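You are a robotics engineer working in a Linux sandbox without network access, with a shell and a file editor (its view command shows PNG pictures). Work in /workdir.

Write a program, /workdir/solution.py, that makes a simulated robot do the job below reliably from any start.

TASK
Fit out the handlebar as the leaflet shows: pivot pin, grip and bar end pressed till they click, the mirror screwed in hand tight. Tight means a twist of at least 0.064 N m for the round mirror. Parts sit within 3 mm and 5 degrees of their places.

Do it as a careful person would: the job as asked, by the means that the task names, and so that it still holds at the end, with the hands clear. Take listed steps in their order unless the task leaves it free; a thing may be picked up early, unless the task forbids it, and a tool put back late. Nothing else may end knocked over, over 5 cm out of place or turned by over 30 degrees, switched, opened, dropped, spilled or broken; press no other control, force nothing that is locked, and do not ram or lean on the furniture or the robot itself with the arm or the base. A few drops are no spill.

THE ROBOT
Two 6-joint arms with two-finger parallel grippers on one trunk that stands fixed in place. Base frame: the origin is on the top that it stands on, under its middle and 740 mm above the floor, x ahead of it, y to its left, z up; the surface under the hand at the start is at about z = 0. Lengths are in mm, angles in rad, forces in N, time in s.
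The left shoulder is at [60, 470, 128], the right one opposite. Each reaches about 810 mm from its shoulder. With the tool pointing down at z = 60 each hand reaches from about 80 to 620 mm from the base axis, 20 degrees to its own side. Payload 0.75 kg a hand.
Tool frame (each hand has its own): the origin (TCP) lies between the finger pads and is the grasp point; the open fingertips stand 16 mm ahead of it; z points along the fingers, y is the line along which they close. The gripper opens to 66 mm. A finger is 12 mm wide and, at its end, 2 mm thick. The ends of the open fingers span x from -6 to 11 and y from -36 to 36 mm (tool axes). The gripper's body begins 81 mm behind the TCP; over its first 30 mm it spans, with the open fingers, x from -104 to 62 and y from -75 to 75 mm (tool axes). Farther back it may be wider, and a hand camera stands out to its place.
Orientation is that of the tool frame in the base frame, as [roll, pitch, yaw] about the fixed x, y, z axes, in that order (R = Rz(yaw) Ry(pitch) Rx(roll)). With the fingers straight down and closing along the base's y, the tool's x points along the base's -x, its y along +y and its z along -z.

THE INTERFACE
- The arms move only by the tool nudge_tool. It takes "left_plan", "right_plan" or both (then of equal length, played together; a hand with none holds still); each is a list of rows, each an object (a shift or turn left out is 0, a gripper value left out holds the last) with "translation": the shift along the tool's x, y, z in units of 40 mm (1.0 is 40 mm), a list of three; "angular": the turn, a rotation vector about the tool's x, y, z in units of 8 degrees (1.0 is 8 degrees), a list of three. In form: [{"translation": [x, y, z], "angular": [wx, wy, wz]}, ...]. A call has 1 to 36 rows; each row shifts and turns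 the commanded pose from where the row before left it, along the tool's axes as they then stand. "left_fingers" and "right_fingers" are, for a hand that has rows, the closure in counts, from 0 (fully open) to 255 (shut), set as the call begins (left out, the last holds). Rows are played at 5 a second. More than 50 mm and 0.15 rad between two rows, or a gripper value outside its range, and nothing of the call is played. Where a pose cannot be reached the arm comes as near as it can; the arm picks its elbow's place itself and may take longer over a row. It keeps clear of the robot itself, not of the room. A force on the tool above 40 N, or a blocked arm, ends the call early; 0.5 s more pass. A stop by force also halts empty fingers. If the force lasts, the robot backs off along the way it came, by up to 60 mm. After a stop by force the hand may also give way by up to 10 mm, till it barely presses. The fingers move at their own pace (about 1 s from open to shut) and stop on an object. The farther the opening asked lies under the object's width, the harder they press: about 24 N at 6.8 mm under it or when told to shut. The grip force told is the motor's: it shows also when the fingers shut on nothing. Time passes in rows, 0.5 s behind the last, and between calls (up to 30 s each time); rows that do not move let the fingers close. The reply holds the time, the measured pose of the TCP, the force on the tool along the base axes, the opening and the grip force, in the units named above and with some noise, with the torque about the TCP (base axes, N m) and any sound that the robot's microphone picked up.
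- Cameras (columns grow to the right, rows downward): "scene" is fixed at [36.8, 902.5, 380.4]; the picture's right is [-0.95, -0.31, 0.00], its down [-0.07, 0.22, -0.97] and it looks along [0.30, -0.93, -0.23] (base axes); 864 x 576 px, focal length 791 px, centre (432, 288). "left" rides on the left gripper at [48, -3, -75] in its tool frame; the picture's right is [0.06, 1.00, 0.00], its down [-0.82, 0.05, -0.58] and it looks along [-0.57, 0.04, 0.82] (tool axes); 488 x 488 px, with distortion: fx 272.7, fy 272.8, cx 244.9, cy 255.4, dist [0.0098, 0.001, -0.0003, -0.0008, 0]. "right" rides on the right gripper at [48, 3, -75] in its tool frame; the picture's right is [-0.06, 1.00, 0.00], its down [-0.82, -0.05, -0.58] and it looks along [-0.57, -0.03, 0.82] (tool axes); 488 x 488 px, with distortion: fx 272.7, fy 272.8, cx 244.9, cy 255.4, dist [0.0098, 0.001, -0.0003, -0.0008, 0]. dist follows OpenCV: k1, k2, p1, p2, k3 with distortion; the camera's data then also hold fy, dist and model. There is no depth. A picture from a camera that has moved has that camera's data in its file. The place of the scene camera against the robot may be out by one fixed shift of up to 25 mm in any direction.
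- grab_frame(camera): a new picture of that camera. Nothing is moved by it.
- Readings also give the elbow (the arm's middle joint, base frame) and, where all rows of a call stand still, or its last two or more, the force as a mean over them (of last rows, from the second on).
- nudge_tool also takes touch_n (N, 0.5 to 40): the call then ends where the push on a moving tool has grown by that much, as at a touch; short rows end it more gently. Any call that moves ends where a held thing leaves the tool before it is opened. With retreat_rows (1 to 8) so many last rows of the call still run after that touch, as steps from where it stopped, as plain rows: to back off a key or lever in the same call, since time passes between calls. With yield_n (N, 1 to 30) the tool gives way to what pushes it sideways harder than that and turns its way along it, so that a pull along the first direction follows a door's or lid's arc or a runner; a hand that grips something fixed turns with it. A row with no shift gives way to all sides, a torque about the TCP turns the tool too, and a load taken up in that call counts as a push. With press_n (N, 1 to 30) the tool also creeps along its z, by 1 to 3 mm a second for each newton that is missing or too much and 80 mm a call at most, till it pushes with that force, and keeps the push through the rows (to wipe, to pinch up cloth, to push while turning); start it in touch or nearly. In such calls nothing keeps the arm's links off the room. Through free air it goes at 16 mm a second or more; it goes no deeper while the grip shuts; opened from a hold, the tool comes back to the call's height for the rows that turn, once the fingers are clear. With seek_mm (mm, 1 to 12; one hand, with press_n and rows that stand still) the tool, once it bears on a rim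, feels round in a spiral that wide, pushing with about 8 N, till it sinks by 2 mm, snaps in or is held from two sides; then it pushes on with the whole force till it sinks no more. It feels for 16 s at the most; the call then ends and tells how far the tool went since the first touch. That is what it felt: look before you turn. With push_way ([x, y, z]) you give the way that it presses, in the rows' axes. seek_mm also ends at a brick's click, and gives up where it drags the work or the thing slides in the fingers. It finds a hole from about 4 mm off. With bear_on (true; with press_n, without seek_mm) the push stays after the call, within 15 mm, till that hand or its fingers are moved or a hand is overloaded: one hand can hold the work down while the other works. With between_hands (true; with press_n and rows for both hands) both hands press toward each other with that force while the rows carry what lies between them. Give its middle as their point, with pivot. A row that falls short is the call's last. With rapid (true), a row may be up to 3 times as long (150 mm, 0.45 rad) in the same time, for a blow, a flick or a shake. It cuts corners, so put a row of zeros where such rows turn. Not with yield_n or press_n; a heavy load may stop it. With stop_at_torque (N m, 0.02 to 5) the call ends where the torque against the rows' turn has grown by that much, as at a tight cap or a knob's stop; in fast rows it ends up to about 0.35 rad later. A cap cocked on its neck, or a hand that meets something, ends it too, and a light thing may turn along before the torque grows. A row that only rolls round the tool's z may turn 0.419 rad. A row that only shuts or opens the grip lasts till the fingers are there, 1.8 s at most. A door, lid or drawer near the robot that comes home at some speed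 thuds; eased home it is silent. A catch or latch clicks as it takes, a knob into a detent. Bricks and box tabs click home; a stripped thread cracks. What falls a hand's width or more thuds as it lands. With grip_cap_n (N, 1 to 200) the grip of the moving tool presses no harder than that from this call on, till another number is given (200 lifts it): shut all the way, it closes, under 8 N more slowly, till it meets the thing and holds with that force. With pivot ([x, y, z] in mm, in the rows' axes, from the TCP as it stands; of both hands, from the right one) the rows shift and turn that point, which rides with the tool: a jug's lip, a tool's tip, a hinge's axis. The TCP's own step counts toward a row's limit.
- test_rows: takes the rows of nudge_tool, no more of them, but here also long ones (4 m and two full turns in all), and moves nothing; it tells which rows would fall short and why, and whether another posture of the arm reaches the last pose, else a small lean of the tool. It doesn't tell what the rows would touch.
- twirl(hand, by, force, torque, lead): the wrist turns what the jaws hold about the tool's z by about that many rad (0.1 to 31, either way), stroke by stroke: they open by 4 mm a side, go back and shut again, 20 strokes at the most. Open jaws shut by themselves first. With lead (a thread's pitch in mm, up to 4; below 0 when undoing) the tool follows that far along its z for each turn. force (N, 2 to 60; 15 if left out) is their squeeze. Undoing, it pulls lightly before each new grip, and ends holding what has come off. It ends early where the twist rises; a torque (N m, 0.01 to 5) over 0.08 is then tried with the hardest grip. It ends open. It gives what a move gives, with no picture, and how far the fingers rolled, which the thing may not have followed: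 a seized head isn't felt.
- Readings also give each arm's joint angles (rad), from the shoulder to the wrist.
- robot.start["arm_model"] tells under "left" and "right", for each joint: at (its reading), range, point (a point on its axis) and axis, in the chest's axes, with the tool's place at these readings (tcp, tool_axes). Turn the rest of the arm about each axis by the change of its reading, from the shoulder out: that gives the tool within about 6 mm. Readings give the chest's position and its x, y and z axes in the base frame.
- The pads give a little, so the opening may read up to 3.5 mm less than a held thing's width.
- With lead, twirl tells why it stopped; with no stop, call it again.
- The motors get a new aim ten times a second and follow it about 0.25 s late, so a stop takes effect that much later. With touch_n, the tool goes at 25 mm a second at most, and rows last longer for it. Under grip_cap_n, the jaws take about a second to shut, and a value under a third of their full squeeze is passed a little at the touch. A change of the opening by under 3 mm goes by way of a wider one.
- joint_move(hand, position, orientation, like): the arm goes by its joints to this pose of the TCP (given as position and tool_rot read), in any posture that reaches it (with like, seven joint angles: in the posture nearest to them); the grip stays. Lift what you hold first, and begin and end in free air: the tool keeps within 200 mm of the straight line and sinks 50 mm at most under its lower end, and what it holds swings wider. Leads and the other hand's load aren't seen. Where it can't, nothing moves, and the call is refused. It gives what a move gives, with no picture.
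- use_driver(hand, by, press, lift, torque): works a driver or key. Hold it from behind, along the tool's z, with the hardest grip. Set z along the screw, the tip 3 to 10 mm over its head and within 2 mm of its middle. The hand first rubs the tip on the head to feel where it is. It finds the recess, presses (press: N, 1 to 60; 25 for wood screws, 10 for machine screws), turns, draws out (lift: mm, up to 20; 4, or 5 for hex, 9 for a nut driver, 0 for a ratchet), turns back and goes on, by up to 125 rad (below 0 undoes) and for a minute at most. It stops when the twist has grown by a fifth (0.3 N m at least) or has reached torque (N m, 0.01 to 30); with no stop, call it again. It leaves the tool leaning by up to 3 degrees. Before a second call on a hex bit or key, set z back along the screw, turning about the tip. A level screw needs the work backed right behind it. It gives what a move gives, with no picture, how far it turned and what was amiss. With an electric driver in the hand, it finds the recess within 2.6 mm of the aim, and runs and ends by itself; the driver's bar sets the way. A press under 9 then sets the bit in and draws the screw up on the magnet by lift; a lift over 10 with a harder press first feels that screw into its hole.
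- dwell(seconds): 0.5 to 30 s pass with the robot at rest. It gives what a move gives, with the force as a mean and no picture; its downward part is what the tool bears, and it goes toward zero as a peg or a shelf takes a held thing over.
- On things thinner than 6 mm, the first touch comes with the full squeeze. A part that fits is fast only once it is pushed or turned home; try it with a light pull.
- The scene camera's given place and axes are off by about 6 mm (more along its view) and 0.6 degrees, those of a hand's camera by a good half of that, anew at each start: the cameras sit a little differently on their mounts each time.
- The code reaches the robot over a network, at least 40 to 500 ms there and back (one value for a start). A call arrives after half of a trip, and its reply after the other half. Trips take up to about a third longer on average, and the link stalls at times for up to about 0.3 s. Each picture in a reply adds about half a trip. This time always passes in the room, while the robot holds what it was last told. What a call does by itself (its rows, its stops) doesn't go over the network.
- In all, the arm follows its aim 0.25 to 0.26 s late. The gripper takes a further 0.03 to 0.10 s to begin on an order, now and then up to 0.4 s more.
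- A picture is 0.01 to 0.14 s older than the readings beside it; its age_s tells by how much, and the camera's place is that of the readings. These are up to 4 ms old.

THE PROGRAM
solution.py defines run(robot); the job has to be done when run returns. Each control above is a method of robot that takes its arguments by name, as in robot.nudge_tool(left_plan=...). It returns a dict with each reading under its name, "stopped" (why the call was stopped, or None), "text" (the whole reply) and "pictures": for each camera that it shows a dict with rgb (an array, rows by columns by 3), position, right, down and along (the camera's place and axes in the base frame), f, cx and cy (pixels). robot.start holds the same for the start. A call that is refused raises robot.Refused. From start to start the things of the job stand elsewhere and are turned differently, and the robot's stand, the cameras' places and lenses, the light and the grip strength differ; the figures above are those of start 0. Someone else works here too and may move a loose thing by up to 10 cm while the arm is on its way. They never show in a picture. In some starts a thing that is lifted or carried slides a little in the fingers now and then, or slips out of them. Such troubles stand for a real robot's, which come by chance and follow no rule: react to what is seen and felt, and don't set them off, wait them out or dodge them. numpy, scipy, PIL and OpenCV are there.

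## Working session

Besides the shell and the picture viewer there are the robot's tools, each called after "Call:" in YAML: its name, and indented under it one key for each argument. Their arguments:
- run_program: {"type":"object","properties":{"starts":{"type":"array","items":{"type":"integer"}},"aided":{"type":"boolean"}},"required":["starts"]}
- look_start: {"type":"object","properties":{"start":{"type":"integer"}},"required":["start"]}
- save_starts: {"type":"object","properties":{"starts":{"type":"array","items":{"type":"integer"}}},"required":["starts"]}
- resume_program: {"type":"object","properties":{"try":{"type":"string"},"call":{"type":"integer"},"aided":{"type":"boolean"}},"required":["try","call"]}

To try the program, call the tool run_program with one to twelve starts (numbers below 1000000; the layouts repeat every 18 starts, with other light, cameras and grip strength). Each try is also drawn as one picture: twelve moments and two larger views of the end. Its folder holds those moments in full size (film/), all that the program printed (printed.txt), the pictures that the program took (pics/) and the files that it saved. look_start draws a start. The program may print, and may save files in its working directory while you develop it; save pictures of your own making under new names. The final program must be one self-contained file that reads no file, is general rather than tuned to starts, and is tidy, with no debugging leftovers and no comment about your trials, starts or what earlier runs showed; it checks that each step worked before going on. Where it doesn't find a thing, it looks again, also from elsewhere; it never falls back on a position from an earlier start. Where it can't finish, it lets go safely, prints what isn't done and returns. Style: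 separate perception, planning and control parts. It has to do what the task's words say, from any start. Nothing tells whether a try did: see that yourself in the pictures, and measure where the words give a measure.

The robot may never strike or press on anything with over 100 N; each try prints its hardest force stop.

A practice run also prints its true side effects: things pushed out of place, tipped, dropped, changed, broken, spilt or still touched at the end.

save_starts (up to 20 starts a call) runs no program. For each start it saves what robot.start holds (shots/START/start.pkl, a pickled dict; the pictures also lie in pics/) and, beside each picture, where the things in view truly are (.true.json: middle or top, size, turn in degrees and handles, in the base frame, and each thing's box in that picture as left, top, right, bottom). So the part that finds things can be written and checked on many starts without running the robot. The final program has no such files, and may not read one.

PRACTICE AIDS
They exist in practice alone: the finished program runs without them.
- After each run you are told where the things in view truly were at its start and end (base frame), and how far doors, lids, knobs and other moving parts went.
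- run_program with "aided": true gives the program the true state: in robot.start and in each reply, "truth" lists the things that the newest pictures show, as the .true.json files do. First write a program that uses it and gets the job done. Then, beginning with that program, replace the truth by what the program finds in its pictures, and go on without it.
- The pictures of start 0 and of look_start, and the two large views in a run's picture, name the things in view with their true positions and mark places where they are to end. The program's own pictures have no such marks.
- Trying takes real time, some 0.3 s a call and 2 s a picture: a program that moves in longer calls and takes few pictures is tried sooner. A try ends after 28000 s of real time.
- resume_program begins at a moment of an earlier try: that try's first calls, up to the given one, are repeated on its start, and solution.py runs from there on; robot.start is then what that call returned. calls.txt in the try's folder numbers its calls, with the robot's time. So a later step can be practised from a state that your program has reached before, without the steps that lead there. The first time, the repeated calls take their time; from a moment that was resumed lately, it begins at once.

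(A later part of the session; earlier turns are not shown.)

```bash
cd /workdir; cat src/a_geometry.py src/b_shapes.py src/b_tarm.py
```

```text
"""Fit out a handlebar: lever, pivot pin, thrust ring, throttle tube, grip, bar end, mirror.

Lengths are in mm and angles in rad unless a name says otherwise. Poses are 4 x 4 matrices.
"""
import copy
import functools
import itertools
from dataclasses import dataclass, replace

import cv2
import numpy as np
from scipy import fft
from scipy.spatial import ConvexHull
from scipy.spatial.transform import Rotation

# ======================================================================================
# Geometry
# ======================================================================================

DEG = np.pi / 180
EX, EY, EZ = np.eye(3)


def rotation(vector):
    return cv2.Rodrigues(np.asarray(vector, float).reshape(3, 1))[0]


def rotation_vector(matrix):
    return Rotation.from_matrix(matrix[:3, :3]).as_rotvec()


def pose(position=(0, 0, 0), turn=None):
    matrix = np.eye(4)
    matrix[:3, 3] = position
    if turn is not None:
        matrix[:3, :3] = turn
    return matrix


def shift(x=0.0, y=0.0, z=0.0):
    return pose((x, y, z))


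def spin(axis, angle):
    return pose(turn=rotation(np.asarray(axis) * angle))


def flat_pose(x, y, yaw, z=0.0):
    return pose((x, y, z), rotation(EZ * yaw))


def yaw_of(matrix):
    return np.arctan2(matrix[1, 0], matrix[0, 0])


def inverse(matrix):
    return pose(-matrix[:3, :3].T @ matrix[:3, 3], matrix[:3, :3].T)


def place(matrix, points):
    return np.asarray(points, float) @ matrix[:3, :3].T + matrix[:3, 3]


def step_pose(step):
    """The pose of a six-vector: a shift and a rotation vector."""
    return pose(step[:3], rotation(step[3:]))


def step_between(first, second):
    """The six-vector that leads from one pose to another, in the axes of the first."""
    relative = inverse(first) @ second
    return np.r_[relative[:3, 3], rotation_vector(relative)]


def blend(first, second, share):
    return first @ step_pose(step_between(first, second) * share)


def unit(vector):
    return np.asarray(vector, float) / np.linalg.norm(vector)


def wrap(angle):
    return (angle + np.pi) % (2 * np.pi) - np.pi


def turn_between(first, second):
    """The least rotation that takes one direction to another."""
    axis = np.cross(first, second)
    sine = np.linalg.norm(axis)
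    return rotation(axis * np.arctan2(sine, np.dot(first, second)) / max(sine, 1e-12))


def spread(shifts, turns_deg):
    """A pose covariance from standard deviations along and about the axes."""
    return np.diag(np.r_[np.ones(3) * shifts, np.ones(3) * turns_deg * DEG] ** 2)


def carrier(frame):
    """The matrix that takes a small step of some frame to the step of a frame placed within it."""
    turn, (x, y, z) = frame[:3, :3].T, frame[:3, 3]
    change = np.zeros((6, 6))
    change[:3, :3] = change[3:, 3:] = turn
    change[:3, 3:] = turn @ np.array([[0, z, -y], [-z, 0, x], [y, -x, 0]])
    return change


def carried(covariance, frame):
    return carrier(frame) @ covariance @ carrier(frame).T


class Piece:
    """A convex solid of one paint. Trust is the weight of its edges in a fit."""

    def __init__(self, points, paint, trust=1.0, creases=True):
        self.points, self.paint, self.trust = np.array(points, float), paint, trust
        hull = ConvexHull(self.points)
        self.planes = hull.equations[np.unique(hull.equations.round(5), axis=0, return_index=True)[1]]
        self.low, self.high = self.points.min(0), self.points.max(0)
        self.centre = (self.low + self.high) / 2
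        self.radius = np.linalg.norm(self.points - self.centre, axis=1).max()
        face = np.repeat(np.arange(len(hull.simplices)), 3)
        other = hull.neighbors.ravel()
        ends = hull.simplices[:, [[1, 2], [0, 2], [0, 1]]].reshape(-1, 2)
        first, second = hull.equations[face], hull.equations[other]
        bend = np.sum(first[:, :3] * second[:, :3], axis=1)
        keep = (face < other) & (bend < 0.99999)
        self.ends, self.first, self.second = ends[keep], first[keep], second[keep]
        self.crease = (bend[keep] < 0.6) & creases

    def depth(self, points):
        """How far points lie outside (above 0) or inside (below 0)."""
        return (points @ self.planes[:, :3].T + self.planes[:, 3]).max(axis=1)

    def hides(self, eye, points, grow):
        """Which points cannot be seen from the eye, with the solid grown by a margin."""
        rays = points - eye
        share = np.clip(rays @ (self.centre - eye) / np.sum(rays ** 2, axis=1), 0, 1)
        near = np.linalg.norm(eye + rays * share[:, None] - self.centre, axis=1) < self.radius + grow + 1
        if not near.any():
            return near
        start = self.planes[:, :3] @ eye + self.planes[:, 3] - grow
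        slope = rays[near] @ self.planes[:, :3].T
        cut = -start / np.where(np.abs(slope) < 1e-9, 1e-9, slope)
        enter = np.where(slope < 0, cut, 0).max(axis=1, initial=0)
        leave = np.where(slope >= 0, cut, 1).min(axis=1, initial=1)
        near[near] = enter < leave
        return near


def box(x, y, z, paint, bevel=0.0, **options):
    corners = np.array(list(itertools.product(x, y, z)), float)
    if bevel:
        inward = -np.sign(corners - corners.mean(0)) * bevel
        corners = np.vstack([corners + inward * (1 - axis) for axis in np.eye(3)])
    return Piece(corners, paint, **options)


def lathe(axis, profile, paint, at=(0, 0, 0), sides=32, **options):
    """A solid of revolution about x, y or z (0, 1, 2) from (height, radius) pairs."""
    points = []
    for height, radius in profile:
        angles = np.arange(sides if radius else 1) * 2 * np.pi / sides
        ring = np.c_[np.full(len(angles), height), radius * np.cos(angles), radius * np.sin(angles)]
        points.append(np.roll(ring, axis, axis=1))
    return Piece(np.vstack(points) + at, paint, **options)


def rod(axis, start, end, radius, paint, **options):
    return lathe(axis, [(start, radius), (end, radius)], paint, **options)


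def hole(axis, height, side, radius, **options):
    """The mouth of a bore, as a flat mark on the face that looks to one side (1 or -1)."""
    return lathe(axis, [(height + 0.02 * side, radius), (height + 0.06 * side, 0)], None, **options)


def prism(outline, z, paint, **options):
    return Piece([(x, y, height) for x, y in outline for height in z], paint, **options)


def ball(centre, radius, paint, **options):
    profile = [(-radius * np.cos(a), radius * np.sin(a)) for a in np.linspace(0, np.pi, 11)[1:-1]]
    return lathe(0, [(-radius, 0)] + profile + [(radius, 0)], paint, at=centre, sides=20,
                 creases=False, **options)


def bent_rod(path, width, height, paint, **options):
    """Pieces of an oval rod along a path in the plane z = 0; width and height are half axes."""
    path = np.c_[np.array(path, float), np.zeros(len(path))]
    along = np.diff(path, axis=0)
    along /= np.linalg.norm(along, axis=1)[:, None]
    across = np.cross(EZ, np.vstack([along[:1], along[:-1] + along[1:], along[-1:]]))
    angles = np.arange(20)[:, None] * np.pi / 10
    rings = [point + unit(side) * w * np.cos(angles) + EZ * h * np.sin(angles)
             for point, side, w, h in zip(path, across, width, height)]
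    return [Piece(np.vstack(pair), paint, creases=False, **options) for pair in zip(rings, rings[1:])]


# ======================================================================================
# The things of the job
# ======================================================================================
# Stub frame: origin under the middle of the plate, x along the bar to its free end, y to the
# lever's side. Each part is drawn the way round that it sits on the stub.

BAR_Z, BAR_END = 85.7, 100.3
BOSS = np.array([-74.0, 0.0, 113.3])
PIN_HOLE = np.array([-72.05, 36.1, 95.9])
BOARD_TOP = 8.7
MIRROR_HEAD = 122.9


def stub_shape():
    bar = (0, 0, BAR_Z)
    bolts = [lathe(2, [(105.7, 5.7), (110.1, 5.7)], "brass", at=(-119.1, y, 0), sides=6, trust=0.3)
             for y in (-13, 13)]
    return [
        box((-140, 140), (-60, 60), (0, 14), "navy"),
        *bolts,
        box((-134.9, -103.3), (-19.7, 19.7), (14, 105.7), "navy", bevel=1.2),
        rod(0, -103.3, -87.6, 10.5, "steel", at=bar, trust=0.3),
        rod(0, -26, 68.8, 10.5, "steel", at=bar, trust=0.5),
        rod(0, 68.8, BAR_END, 9.9, "steel", at=bar, trust=0.5),
        box((-87.6, -60.3), (-16.5, 26.4), (70.2, 99.6), "black", bevel=1.2),
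        rod(2, 99.6, BOSS[2], 9.45, "black", at=BOSS * (1, 1, 0)),
        hole(2, BOSS[2], 1, 4.2, at=BOSS * (1, 1, 0)),
        box((-88, -58.2), (26.4, 48), (89.9, 95.9), "black"),
        box((-88, -58.2), (26.4, 48), (75.5, 81.2), "black"),
        box((-88, -81.7), (26.4, 48), (81.2, 89.9), "black"),
        hole(2, PIN_HOLE[2], 1, 3.05, at=PIN_HOLE * (1, 1, 0)),
        lathe(0, [(-56, 20.85), (-53.15, 23.7), (-28.85, 23.7), (-26, 20.85)], "black", at=bar),
        box((-48.9, -33), (-12.1, 3.9), (108, 113.5), "red", bevel=1),
        rod(1, -27.5, -22, 4.9, "yellow", at=(-41, 0, 82.2))]


def lever_shape():
    path = [(29.7, 14.7), (48.9, 24.9), (75.8, 25.4), (112.3, 23.9), (140.6, 28.9)]
    return [box((-8.9, 13.7), (-9.0, 10.2), (-3.9, 3.9), "steel"),
            hole(2, 3.9, 1, 3.25), hole(2, -3.9, -1, 3.25),
            prism([(13.7, -4.1), (33, 11.2), (27.8, 17.5), (13.7, 10.4)], (-3.5, 3.5), "steel"),
            *bent_rod(path, [4.15, 4.1, 4.4, 3.9, 4.3], [6.0] * 5, "steel"),
            ball((147.4, 30.6, 0), 7.7, "steel")]


def pin_shape():
    return [rod(2, -16.5, 4.4, 2.9, "brass", trust=0.5),
            lathe(2, [(4.4, 6.4), (15.8, 6.4), (16.5, 5.7)], "brass"), hole(2, 16.5, 1, 5.7)]


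def ring_shape():
    return [rod(0, -2.5, 2.5, 18, "blue"), hole(0, 2.5, 1, 12.4), hole(0, -2.5, -1, 12.4)]


def tube_shape():
    return [rod(0, -59.5, -54.6, 19, "cream"), rod(0, -54.6, 59.5, 13.5, "cream"),
            hole(0, -59.5, -1, 11.4), hole(0, 59.5, 1, 11.4)]


def grip_shape():
    return [rod(0, -59, -55.6, 21.8, "black"), rod(0, -55.6, 52, 17.1, "black"),
            rod(0, 52, 56.1, 18, "mint"), rod(0, 56.1, 59, 16.9, "black"),
            hole(0, -59, -1, 13.8), hole(0, 59, 1, 13.8)]


def bar_end_shape():
    return [lathe(0, [(-28, 6.5), (-25.6, 8.04), (0, 8.04)], "black"), rod(0, 0, 5.2, 10.9, "steel"),
            lathe(0, [(5.2, 15.4), (22.8, 15.4), (28, 11.1)], "red")]


def mirror_shape():
    """The origin is the tip of the thread; the glass looks along -y."""
    head = (0, 0, MIRROR_HEAD)
    nut = [(8.1 * np.sin(angle), 8.1 * np.cos(angle)) for angle in np.arange(6) * np.pi / 3]
    return [lathe(1, [(-8.4, 41.8), (-0.9, 41.7), (5.9, 32.6), (9.4, 19), (11, 0)], "black", at=head, sides=48),
            hole(1, -8.4, -1, 39.3, at=head, sides=48),
            rod(2, 24, 82, 4.5, "steel", trust=0.7),
            prism(nut, (10, 24), "steel", trust=0.5),
            rod(2, 0, 10, 4, "steel", trust=0.5)]


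def block(x, y, half_x, half_y, top, **options):
    return box((x - half_x, x + half_x), (y - half_y, y + half_y), (BOARD_TOP, top), "wood", **options)


def board_shape(blocks):
    return [box((-110, 110), (-140, 140), (0, BOARD_TOP), "board")] + blocks


def lever_board_shape():
    return board_shape([block(0, 85.3, 13.4, 13.4, 22.2), block(-66.3, -24.9, 13.8, 13.8, 20.1),
                        block(25, 0, 6.8, 12.9, 19.5), block(40, -95, 6, 6, 33)])


def grip_board_shape():
    cradles = [(-35, -20, 15), (35, -20, 15), (-35, 65, 18), (35, 65, 18), (22, -95, 11), (56, -95, 15)]
    return board_shape([block(x, y, 4, half, 22, trust=0) for x, y, half in cradles]
                       + [block(-60, -95, 7, 15, 21, trust=0)])


def leaflet_shape():
    """The sloping sheet, its large picture and its prop. The origin is mid lower edge, x points away."""
    slope = spin(EY, -np.arctan2(265, 134))
    sheet = place(slope, box((0, 297), (-210, 210), (-1, 0), None).points)
    picture = place(slope, box((14, 75), (-176, -32), (0.1, 0.2), None).points)
    prop = [(x, y, z) for x, z in ((6, 0), (134, 252), (193, 0)) for y in (-206, 206)]
    return [Piece(sheet, "paper", creases=False), Piece(picture, "navy", creases=False), Piece(prop, "paper", trust=0)]


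def surroundings_shape():
    """The robot's own feet and mast, and the bounds of the bench, which the arms stay within."""
    feet = [rod(2, 0, 100, 105, "black", at=(60, y, 0), sides=12, trust=0) for y in (-470, 470)]
    return feet + [rod(2, 0, 700, 60, "black", sides=12, trust=0),
                   box((-400, 900), (-800, -575), (0, 900), "paper", trust=0),
                   box((690, 900), (-800, 900), (0, 900), "paper", trust=0),
                   box((0, 900), (590, 900), (0, 120), "paper", trust=0)]


ARM_LINK = [rod(2, -35, 335, 45, "black", sides=12, trust=0)]
HAND_CAMERA = [box((32, 68), (-22, 22), (-110, -66), "black", trust=0)]
SWEPT_HAND = [lathe(2, [(-220, 108), (-105, 108), (-66, 80), (16, 42)], "black", sides=12, trust=0)]


@functools.lru_cache(maxsize=None)
def gripper_shape(width):
    """The fingers at a whole number of millimetres of opening, and the body behind them."""
    wedge = [(8.6, -0.1, 16), (8.6, 1.8, 16), (-1.3, -0.1, 16), (-1.3, 1.8, 16),
             (-25.1, 6.5, -50), (-25.1, 20, -50), (19, 6, -37), (20.2, 26.1, -40.7)]
    root = [(x, y, z) for x, z in ((-25, -50), (21, -38), (26, -44), (28, -52), (26, -80), (-25, -80))
            for y in (6.5, 29)]
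    pieces = [box((-32, 32), (-75, 75), (-110, -78), "black", trust=0),
              box((-104, 32), (-28, 28), (-220, -105), "black", trust=0)]
    for side in (-1, 1):
        for points, trust in ((wedge, 1), (root, 0)):
            pieces.append(Piece((np.array(points) + EY * width / 2) * (1, side, 1), "black",
                                trust=trust, creases=False))
    return pieces


@dataclass(eq=False)
class Kind:
    """A sort of thing. A part has a seat on the stub and comes off it along its axis."""
    name: str
    shape: list
    seat: np.ndarray = None
    axis: np.ndarray = None
    round: bool = False


STUB = Kind("handlebar stub", stub_shape())
LEVER_BOARD = Kind("lever board", lever_board_shape())
GRIP_BOARD = Kind("grip board", grip_board_shape())
LEAFLET = Kind("leaflet", leaflet_shape())
STAND = Kind("surroundings", surroundings_shape())
LEVER = Kind("brake lever", lever_shape(), shift(*PIN_HOLE[:2], 85.55), EY)
PIN = Kind("pivot pin", pin_shape(), shift(*PIN_HOLE - 5.6 * EZ), EZ, True)
RING = Kind("thrust ring", ring_shape(), shift(-23.5, 0, BAR_Z), EX, True)
TUBE = Kind("throttle tube", tube_shape(), shift(38.5, 0, BAR_Z), EX, True)
GRIP = Kind("hand grip", grip_shape(), shift(43, 0, BAR_Z), EX, True)
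PLUG = Kind("bar end", bar_end_shape(), shift(BAR_END, 0, BAR_Z), EX, True)
MIRROR = Kind("mirror", mirror_shape(), shift(*BOSS - 10 * EZ), EZ)
PARTS = (LEVER, PIN, RING, TUBE, GRIP, PLUG, MIRROR)

HOLDERS = {RING: (GRIP_BOARD, shift(-60, -95, 30)), TUBE: (GRIP_BOARD, shift(-0.5, -20, 31)),
           GRIP: (GRIP_BOARD, shift(-1, 65, 35)), PLUG: (GRIP_BOARD, shift(42, -95, 29)),
           MIRROR: (LEVER_BOARD, shift(0, 85.3, 12))}


# ======================================================================================
# The arms' kinematics
# ======================================================================================

SHOULDERS = {"left": np.array([60.0, 470, 128]), "right": np.array([60.0, -470, 128])}
OTHER = {"left": "right", "right": "left"}
UPPER_ARM, ELBOW_OFFSET = np.hypot(300, 59.55), np.arctan2(59.55, 300)
FOREARM, WRIST_TO_TOOL = 300.0, 199.7
JOINT_LOW = np.array([-2.6, -1.3, 0.47, -2.4, 0.3, -2.92])
JOINT_HIGH = np.array([2.6, 1.1, 2.85, 2.4, 2.08, 2.92])


def turns_about(axis, angles):
    first, second = (axis + 1) % 3, (axis + 2) % 3
    turns = np.zeros(np.shape(angles) + (3, 3))
    turns[..., axis, axis] = 1
    turns[..., first, first] = turns[..., second, second] = np.cos(angles)
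    turns[..., second, first] = np.sin(angles)
    turns[..., first, second] = -np.sin(angles)
    return turns


@dataclass
class Posture:
    """Where an arm is for one or many sets of joint angles."""
    tool: np.ndarray
    corner: np.ndarray      # where the upper arm bends toward the elbow
    elbow: np.ndarray
    wrist: np.ndarray
    axes: list


def posture(side, joints):
    q = np.moveaxis(np.asarray(joints), -1, 0)
    waist = turns_about(2, q[0])
    corner = SHOULDERS[side] + UPPER_ARM * np.cos(ELBOW_OFFSET) * (waist @ turns_about(1, q[1]))[..., 2]
    elbow = SHOULDERS[side] + UPPER_ARM * (waist @ turns_about(1, q[1] + ELBOW_OFFSET))[..., 2]
    forearm = waist @ turns_about(1, q[1] + q[2]) @ turns_about(2, q[3])
    wrist = elbow + FOREARM * forearm[..., 2]
    hand = forearm @ turns_about(1, q[4]) @ turns_about(2, q[5])
    tool = np.tile(np.eye(4), wrist.shape[:-1] + (1, 1))
    tool[..., :3, :3], tool[..., :3, 3] = hand, wrist + WRIST_TO_TOOL * hand[..., 2]
    axes = [waist[..., 2], waist[..., 1], waist[..., 1], forearm[..., 2], forearm[..., 1], hand[..., 2]]
    return Posture(tool, corner, elbow, wrist, axes)


def jacobian(side, joints, point=None):
    """Shift of a point (the TCP if none is given) and turn of the tool per joint, in base axes."""
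    arm = posture(side, joints)
    point = arm.tool[:3, 3] if point is None else point
    pivots = np.array([SHOULDERS[side]] * 2 + [arm.elbow] + [arm.wrist] * 3)
    return np.c_[np.cross(arm.axes, point - pivots), arm.axes].T


def solve_joints(side, tools):
    """The elbow-up joint angles for one or many tool poses; out of reach, the arm is straight."""
    reach = tools[..., :3, 3] - WRIST_TO_TOOL * tools[..., :3, 2] - SHOULDERS[side]
    x, y, z = np.moveaxis(reach, -1, 0)
    cosine = np.clip((x * x + y * y + z * z - UPPER_ARM ** 2 - FOREARM ** 2) / (2 * UPPER_ARM * FOREARM), -1, 1)
    waist, bend = np.arctan2(y, x), np.arccos(cosine)
    lift = np.arctan2(np.hypot(x, y), z) - np.arctan2(FOREARM * np.sin(bend), UPPER_ARM + FOREARM * cosine)
    hand = turns_about(1, -lift - bend) @ turns_about(2, -waist) @ tools[..., :3, :3]
    return np.stack([waist, lift - ELBOW_OFFSET, bend + ELBOW_OFFSET,
                     np.arctan2(hand[..., 1, 2], hand[..., 0, 2]), np.arccos(np.clip(hand[..., 2, 2], -1, 1)),
                     np.arctan2(hand[..., 2, 1], -hand[..., 2, 0])], axis=-1)


def joint_room(joints):
    """How far the joints are from the nearest of their working limits."""
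    return np.minimum(joints - JOINT_LOW, JOINT_HIGH - joints).min(axis=-1)


def arm_solids(side, tool, width):
    """The gripper and the links of an arm, as shapes and their poses."""
    links = posture(side, solve_joints(side, tool))
    joints = (SHOULDERS[side], links.elbow), (links.elbow, links.wrist)
    return [(gripper_shape(round(width)), tool), (HAND_CAMERA, tool)] + [
        (ARM_LINK, pose(start, turn_between(EZ, unit(end - start)))) for start, end in joints]
```

```bash
cd /workdir; cat src/c_vision.py
```

```text
# ======================================================================================
# Perception: pictures and the fitting of shapes to their edges
# ======================================================================================

# Ranges of log(red / green), log(blue / green) and log(brightness / the mat's) for each paint.
MAT_COLOUR = np.array([95.0, 126.0, 109.0])
PAINTS = {"mat": [(-0.33, -0.2), (-0.19, -0.08), (-0.7, 0.2)],
          "navy": [(-0.32, -0.15), (0.11, 0.3), (-1.1, 0.2)],
          "blue": [(-0.5, -0.12), (0.24, 0.6), (-1.0, 0.5)],
          "red": [(0.5, 1.15), (-0.15, 0.0), (-0.7, 0.3)],
          "yellow": [(0.0, 0.25), (-1.5, -0.6), (-0.3, 0.6)],
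          "mint": [(-0.47, -0.32), (-0.17, -0.08), (0.15, 0.6)],
          "brass": [(-0.12, 0.08), (-0.42, -0.24), (-0.6, 0.6)],
          "wood": [(0.13, 0.23), (-0.42, -0.22), (-0.9, 0.45)],
          "cream": [(-0.03, 0.05), (-0.11, 0.03), (0.2, 0.9)],
          "board": [(-0.01, 0.05), (-0.13, -0.04), (0.0, 0.8)],
          "paper": [(-0.03, 0.04), (-0.05, 0.05), (0.3, 0.95)],
          "steel": [(-0.07, 0.01), (-0.045, 0.05), (-0.3, 0.9)],
          "black": [(-0.12, 0.05), (-0.08, 0.1), (-3.0, -0.2)]}
PAINT_SLACK = (0.04, 0.04, 0.12)
TELLING_PAINTS = ("blue", "red", "brass", "black", "cream")
WIDTH_BIAS, SHIFT_BIAS = 0.4, 0.2       # pixels


def paint_odds(colours, paint):
    """How well balanced colours agree with a paint, from 0 to 1."""
    red, green, blue = (np.log(colours[..., i] + 8) for i in range(3))
    values = red - green, blue - green, np.log((colours.mean(axis=-1) + 8) / (MAT_COLOUR.mean() + 8))
    excess = sum(((value - np.clip(value, *limits)) / slack) ** 2
                 for value, limits, slack in zip(values, PAINTS[paint], PAINT_SLACK))
    return np.exp(-0.5 * excess).astype(np.float32)


def colour_balance(picture):
    """The gains that give the green mat its standard colour."""
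    colours = cv2.blur(picture["rgb"], (5, 5))[::3, ::3].reshape(-1, 3).astype(float)
    red, green, blue = colours.T
    mat = colours[(green > 1.15 * red) & (green > 1.08 * blue) & (green > 40)]
    if len(mat) < 300:
        return np.ones(3)
    return MAT_COLOUR / np.median(mat[mat[:, 1] >= np.median(mat[:, 1])], axis=0)


def edge_field(image, floor):
    """The doubled angle of the gradient of an image with channels, saturating with contrast."""
    gx, gy = (np.atleast_3d(cv2.Sobel(image, -1, dx, 1 - dx, scale=0.125)) for dx in (1, 0))
    xx, yy, xy = (gx * gx).sum(2), (gy * gy).sum(2), (gx * gy).sum(2)
    return np.dstack([xx - yy, 2 * xy]) / (xx + yy + floor)[..., None]


def hidden_from(eye, points, covers, grow=1.2):
    """Which points lie behind one of the covering solids."""
    result = np.zeros(len(points), bool)
    for shape, where in covers:
        back = inverse(where)
        local_eye, local = place(back, eye), place(back, points)
        for piece in shape:
            if piece.paint:
                result |= piece.hides(local_eye, local, grow)
    return result


class View:
    """One picture, the pose of its camera in the base frame, and what hides parts of it."""

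    def __init__(self, picture, camera, covers=(), balance=(1, 1, 1)):
        self.rgb = picture["rgb"].astype(np.float32) * np.float32(balance)
        self.smooth = cv2.GaussianBlur(self.rgb, (0, 0), 0.7)
        self.focal = np.array([picture["f"], picture.get("fy", picture["f"])])
        self.middle = np.array([picture["cx"], picture["cy"]]) - 0.5
        self.lens = np.array(picture.get("dist", np.zeros(5)), float)
        self.size = np.array(self.rgb.shape[1::-1])
        self.camera, self.covers = camera, list(covers)
        self._directions, self._paints = {}, {}

    def project(self, points):
        """Pixels of points given in the camera's frame."""
        depth = np.maximum(points[..., 2], 5.0)
        x, y = np.clip(points[..., 0] / depth, -3, 3), np.clip(points[..., 1] / depth, -3, 3)
        k1, k2, p1, p2, k3 = self.lens
        r2 = np.minimum(x * x + y * y, 2.0)
        gain = 1 + r2 * (k1 + r2 * (k2 + r2 * k3))
        bent = [x * gain + 2 * p1 * x * y + p2 * (r2 + 2 * x * x),
                y * gain + 2 * p2 * x * y + p1 * (r2 + 2 * y * y)]
        return np.stack(bent, axis=-1) * self.focal + self.middle

    def pixels(self, points):
        return self.project(place(inverse(self.camera), points))

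    def rays(self, pixels):
        """Directions in the base frame through pixels."""
        matrix = np.array([[self.focal[0], 0, self.middle[0]], [0, self.focal[1], self.middle[1]], EZ])
        flat = cv2.undistortPoints(np.asarray(pixels, float).reshape(-1, 1, 2), matrix, self.lens)[:, 0]
        return np.c_[flat, np.ones(len(flat))] @ self.camera[:3, :3].T

    def on_level(self, pixels, z):
        rays, eye = self.rays(pixels), self.camera[:3, 3]
        return eye + rays * ((z - eye[2]) / np.minimum(rays[:, 2], -0.02))[:, None]

    def inside(self, pixels, margin=3):
        return np.all((pixels > margin) & (pixels < self.size - 1 - margin), axis=-1)

    def hidden(self, points):
        return hidden_from(self.camera[:3, 3], points, self.covers)

    @staticmethod
    def sample(image, pixels):
        pixels = pixels.astype(np.float32)
        return cv2.remap(image, pixels[..., 0], pixels[..., 1], cv2.INTER_LINEAR,
                         borderMode=cv2.BORDER_CONSTANT)

    def painted(self, paint):
        if paint not in self._paints:
            self._paints[paint] = paint_odds(self.smooth, paint)
        return self._paints[paint]

    def directions(self, blur):
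        if not self._directions:
            self._directions[0] = edge_field(np.log(cv2.GaussianBlur(self.rgb, (0, 0), 1.0) + 25), 0.003)
        if blur not in self._directions:
            self._directions[blur] = cv2.GaussianBlur(self._directions[0], (0, 0), blur)
        return self._directions[blur]


@dataclass
class Outline:
    """Points on the visible edges of a shape, in the shape's frame."""
    points: np.ndarray
    tangents: np.ndarray
    trust: np.ndarray
    piece: np.ndarray

    def __getitem__(self, index):
        return Outline(*(values[index] for values in vars(self).values()))

    def __len__(self):
        return len(self.points)


def outline(shape, where, view, spacing=4.0):
    """Samples the edges of a shape that a view shows, about every so many pixels."""
    to_camera = inverse(view.camera) @ where
    eye = inverse(to_camera)[:3, 3]
    rows = [np.zeros((0, 8))]
    for index, piece in enumerate(shape):
        if not piece.trust:
            continue
        first, second = (faces[:, :3] @ eye + faces[:, 3] > 0 for faces in (piece.first, piece.second))
        ends = piece.ends[(first != second) | (piece.crease & first)]
        if not len(ends):
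            continue
        start, end = piece.points[ends[:, 0]], piece.points[ends[:, 1]]
        sight = (start + end) / 2 - eye
        lengths = np.linalg.norm(np.cross(end - start, sight), axis=1) / np.sum(sight ** 2, axis=1)
        marks = np.cumsum(lengths) * view.focal[0]
        step = min(spacing, marks[-1] / 12)
        at = np.arange(step / 2, marks[-1], step)
        edge = np.searchsorted(marks, at)
        share = 1 - (marks[edge] - at) / (lengths[edge] * view.focal[0])
        along = (end - start)[edge]
        rows.append(np.c_[start[edge] + along * share[:, None], along / np.linalg.norm(along, axis=1)[:, None],
                          np.full(len(at), piece.trust), np.full(len(at), index)])
    rows = np.vstack(rows)
    found = Outline(rows[:, :3], rows[:, 3:6], rows[:, 6], rows[:, 7].astype(int))
    local = place(to_camera, found.points)
    found = found[(local[:, 2] > 20) & view.inside(view.project(local))]
    seen = ~view.hidden(place(where, found.points))
    sight = eye - found.points
    lifted = found.points + 0.3 * sight / np.linalg.norm(sight, axis=1)[:, None]
    for index, piece in enumerate(shape):
        if piece.paint:
            seen &= ~piece.hides(eye, lifted, -0.1) | (found.piece == index)
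    return found[seen]


def edge_normals(view, to_camera, edges):
    pixels = view.project(place(to_camera, edges.points))
    along = view.project(place(to_camera, edges.points + 0.1 * edges.tangents)) - pixels
    along /= np.linalg.norm(along, axis=1)[:, None] + 1e-9
    return pixels, np.c_[-along[:, 1], along[:, 0]]


def inward_signs(shape, view, to_camera, edges, pixels, normals):
    """1 where a sample's normal points into its piece, else -1."""
    middles = view.project(place(to_camera, [piece.centre for piece in shape]))[edges.piece]
    return np.sign(np.sum((middles - pixels) * normals, axis=1))


def edge_peaks(view, pixels, normals, reach):
    """Offsets and strengths of the colour edges on a short line across each sample."""
    offsets = np.arange(-reach - 1, reach + 1.01, 0.5)
    line = pixels[:, None] + normals[:, None] * offsets[:, None]
    along = np.c_[normals[:, 1], -normals[:, 0]][:, None]
    profile = sum(view.sample(view.smooth, line + along * side) for side in (-1.3, 0, 1.3)) / 3
    slope = np.linalg.norm(profile[:, 3:] - profile[:, :-3], axis=2) / 1.5
    level = (profile[:, 3:] + profile[:, :-3]).mean(axis=2) / 2 + 25
    before, middle, after = slope[:, :-2], slope[:, 1:-1], slope[:, 2:]
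    peak = (middle > before) & (middle >= after)
    fine = 0.25 * (before - after) / np.minimum(before - 2 * middle + after, -1e-6)
    contrast = (middle / level[:, 1:-1]) ** 2
    strength = np.where(peak, contrast / (contrast + 0.06 ** 2), 0)
    best = np.argsort(-strength, axis=1)[:, :4]
    where = offsets[1:-4] + 0.75 + np.clip(fine, -0.5, 0.5)
    return np.take_along_axis(where, best, 1), np.take_along_axis(strength, best, 1)


@dataclass
class Fit:
    """A fitted pose, its covariance in its own axes, and how well the picture bears it out."""
    pose: np.ndarray
    covariance: np.ndarray
    support: float = 0.0
    count: int = 0
    searched: bool = False      # whether it was picked from a wide field, where chance matches are likelier
    taken: bool = False


def field_scores(view, edges, poses, blur):
    """How well the edge field follows an outline at each of many poses."""
    to_camera = inverse(view.camera) @ poses
    turns = to_camera[:, :3, :3].transpose(0, 2, 1)
    local = edges.points @ turns + to_camera[:, None, :3, 3]
    heading = edges.tangents @ turns
    tx, ty = (heading[..., i] * local[..., 2] - heading[..., 2] * local[..., i] for i in (0, 1))
    seen = view.sample(view.directions(blur), view.project(local))
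    match = (seen[..., 0] * (ty * ty - tx * tx) - seen[..., 1] * 2 * tx * ty) / (tx * tx + ty * ty + 1e-9)
    return match @ edges.trust / edges.trust.sum()


def step_poses(steps):
    poses = np.tile(np.eye(4), (len(steps), 1, 1))
    poses[:, :3, :3], poses[:, :3, 3] = Rotation.from_rotvec(steps[:, 3:]).as_matrix(), steps[:, :3]
    return poses


def search_pose(shape, view, guess, covariance):
    """Coarse alignment: a population of poses drawn round the guess closes in on the edge field."""
    edges = outline(shape, guess, view, 6.0)
    if len(edges) < 8:
        return guess
    edges = edges[::len(edges) // 200 + 1]
    random, weights = np.random.default_rng(0), np.linalg.inv(covariance)
    elite = np.zeros((1, 6))
    steps = random.multivariate_normal(np.zeros(6), covariance, 1500, method="cholesky")
    for blur, scale in ((3, 0.5), (3, 0.35), (2, 0.25), (2, 0.15), (1, 0.1), (1, 0.05), (1, 0)):
        steps = np.vstack([elite, steps])
        scores = field_scores(view, edges, guess @ step_poses(steps), blur)
        scores -= 0.002 * np.sum(steps @ weights * steps, axis=1)
        elite = steps[np.argsort(-scores)[:25]]
        around = 0.3 * np.cov(elite.T) + 0.5 * scale ** 2 * covariance + 1e-9 * covariance
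        steps = np.repeat(elite, 16, 0) + random.multivariate_normal(np.zeros(6), around, 400, method="eigh")
    return guess @ step_pose(elite[0])


def match_edges(shape, view, where, reach):
    """The outline at a pose, the nearby edges, and how each sample moves with the pose."""
    edges = outline(shape, where, view)
    to_camera = inverse(view.camera) @ where
    pixels, normals = edge_normals(view, to_camera, edges)
    if len(edges) < 8:
        return None
    moved = [view.project(place(to_camera, edges.points + 0.01 * axis)) - pixels for axis in np.eye(3)]
    pull = np.stack([np.sum(step * normals, axis=1) for step in moved], axis=1) / 0.01
    offsets, strengths = edge_peaks(view, pixels, normals, reach)
    inward = inward_signs(shape, view, to_camera, edges, pixels, normals)
    for index, piece in enumerate(shape):
        own = edges.piece == index
        if piece.paint in TELLING_PAINTS and own.any():
            inner = pixels[own, None] + normals[own, None] * (offsets[own] + 1.8 * inward[own, None])[..., None]
            strengths[own] *= 0.2 + 0.8 * view.sample(view.painted(piece.paint), inner)
    return edges, np.c_[pull, np.cross(edges.points, pull), edge_biases(edges, inward, normals)], offsets, strengths


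def soft_match(offsets, strengths, expected, width):
    """Each sample's most likely edge offset and the belief in it."""
    misses = offsets - expected[:, None]
    odds = strengths * np.exp(-0.5 * (misses / width) ** 2)
    total = odds.sum(axis=1)
    return np.sum(odds * offsets, axis=1) / (total + 1e-9), total / (total + 0.25)


def edge_biases(edges, inward, normals):
    """How each sample moves if its piece shows a little wider or shifted, as light and blur make it."""
    own = edges.piece[:, None] == np.unique(edges.piece)
    return np.hstack([own * (WIDTH_BIAS * inward[:, None]), *(own * (SHIFT_BIAS * normals[:, [i]]) for i in (0, 1))])


def fit_pose(shape, view, guess, covariance, start=None):
    """Fits a shape to a view, given a guess with that covariance; with no start, one is searched for."""
    where = search_pose(shape, view, guess, covariance) if start is None else start
    for reach, widths in ((6, (2.5, 2, 1.5, 1.2)), (4, (1.2, 1, 0.8)), (3, (0.8, 0.7, 0.7))):
        matches = match_edges(shape, view, where, reach)
        if matches is None:
            return Fit(guess, covariance)
        edges, slopes, offsets, strengths = matches
        prior, step, back = np.eye(slopes.shape[1]), np.zeros(slopes.shape[1]), np.zeros(slopes.shape[1])
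        prior[:6, :6], back[:6] = np.linalg.inv(covariance), step_between(where, guess)
        for width in widths:
            target, belief = soft_match(offsets, strengths, slopes @ step, width)
            weighted = slopes.T * (belief * edges.trust / (width + 0.3) ** 2)
            posterior = np.linalg.inv(weighted @ slopes + prior)
            step = posterior @ (weighted @ target + prior @ back)
        where = where @ step_pose(step[:6])
    return Fit(where, posterior[:6, :6], np.average(belief, weights=edges.trust) / 0.8, len(edges))


def best_fit(shape, view, guess, covariance):
    """Fits from the guess, and also by a search where the guess may be some pixels off."""
    fit = fit_pose(shape, view, guess, covariance, guess)
    corners = np.vstack([piece.points[::len(piece.points) // 4] for piece in shape])
    pixels = view.pixels(place(guess, corners))
    shown = view.inside(pixels, -50)
    if not shown.any():
        return fit
    moved = [view.pixels(place(guess @ step_pose(step), corners[shown])) for step in np.linalg.cholesky(covariance).T]
    doubt = np.sqrt(np.sum(np.square(moved - pixels[shown]), axis=(0, 2))).mean()
    if doubt > 2.5 or (doubt > 1 and fit.support < 0.7):
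        other = fit_pose(shape, view, guess, covariance)
        if other.support > fit.support + 0.01:
            fit = other
    fit.searched = doubt > 8
    return fit
```

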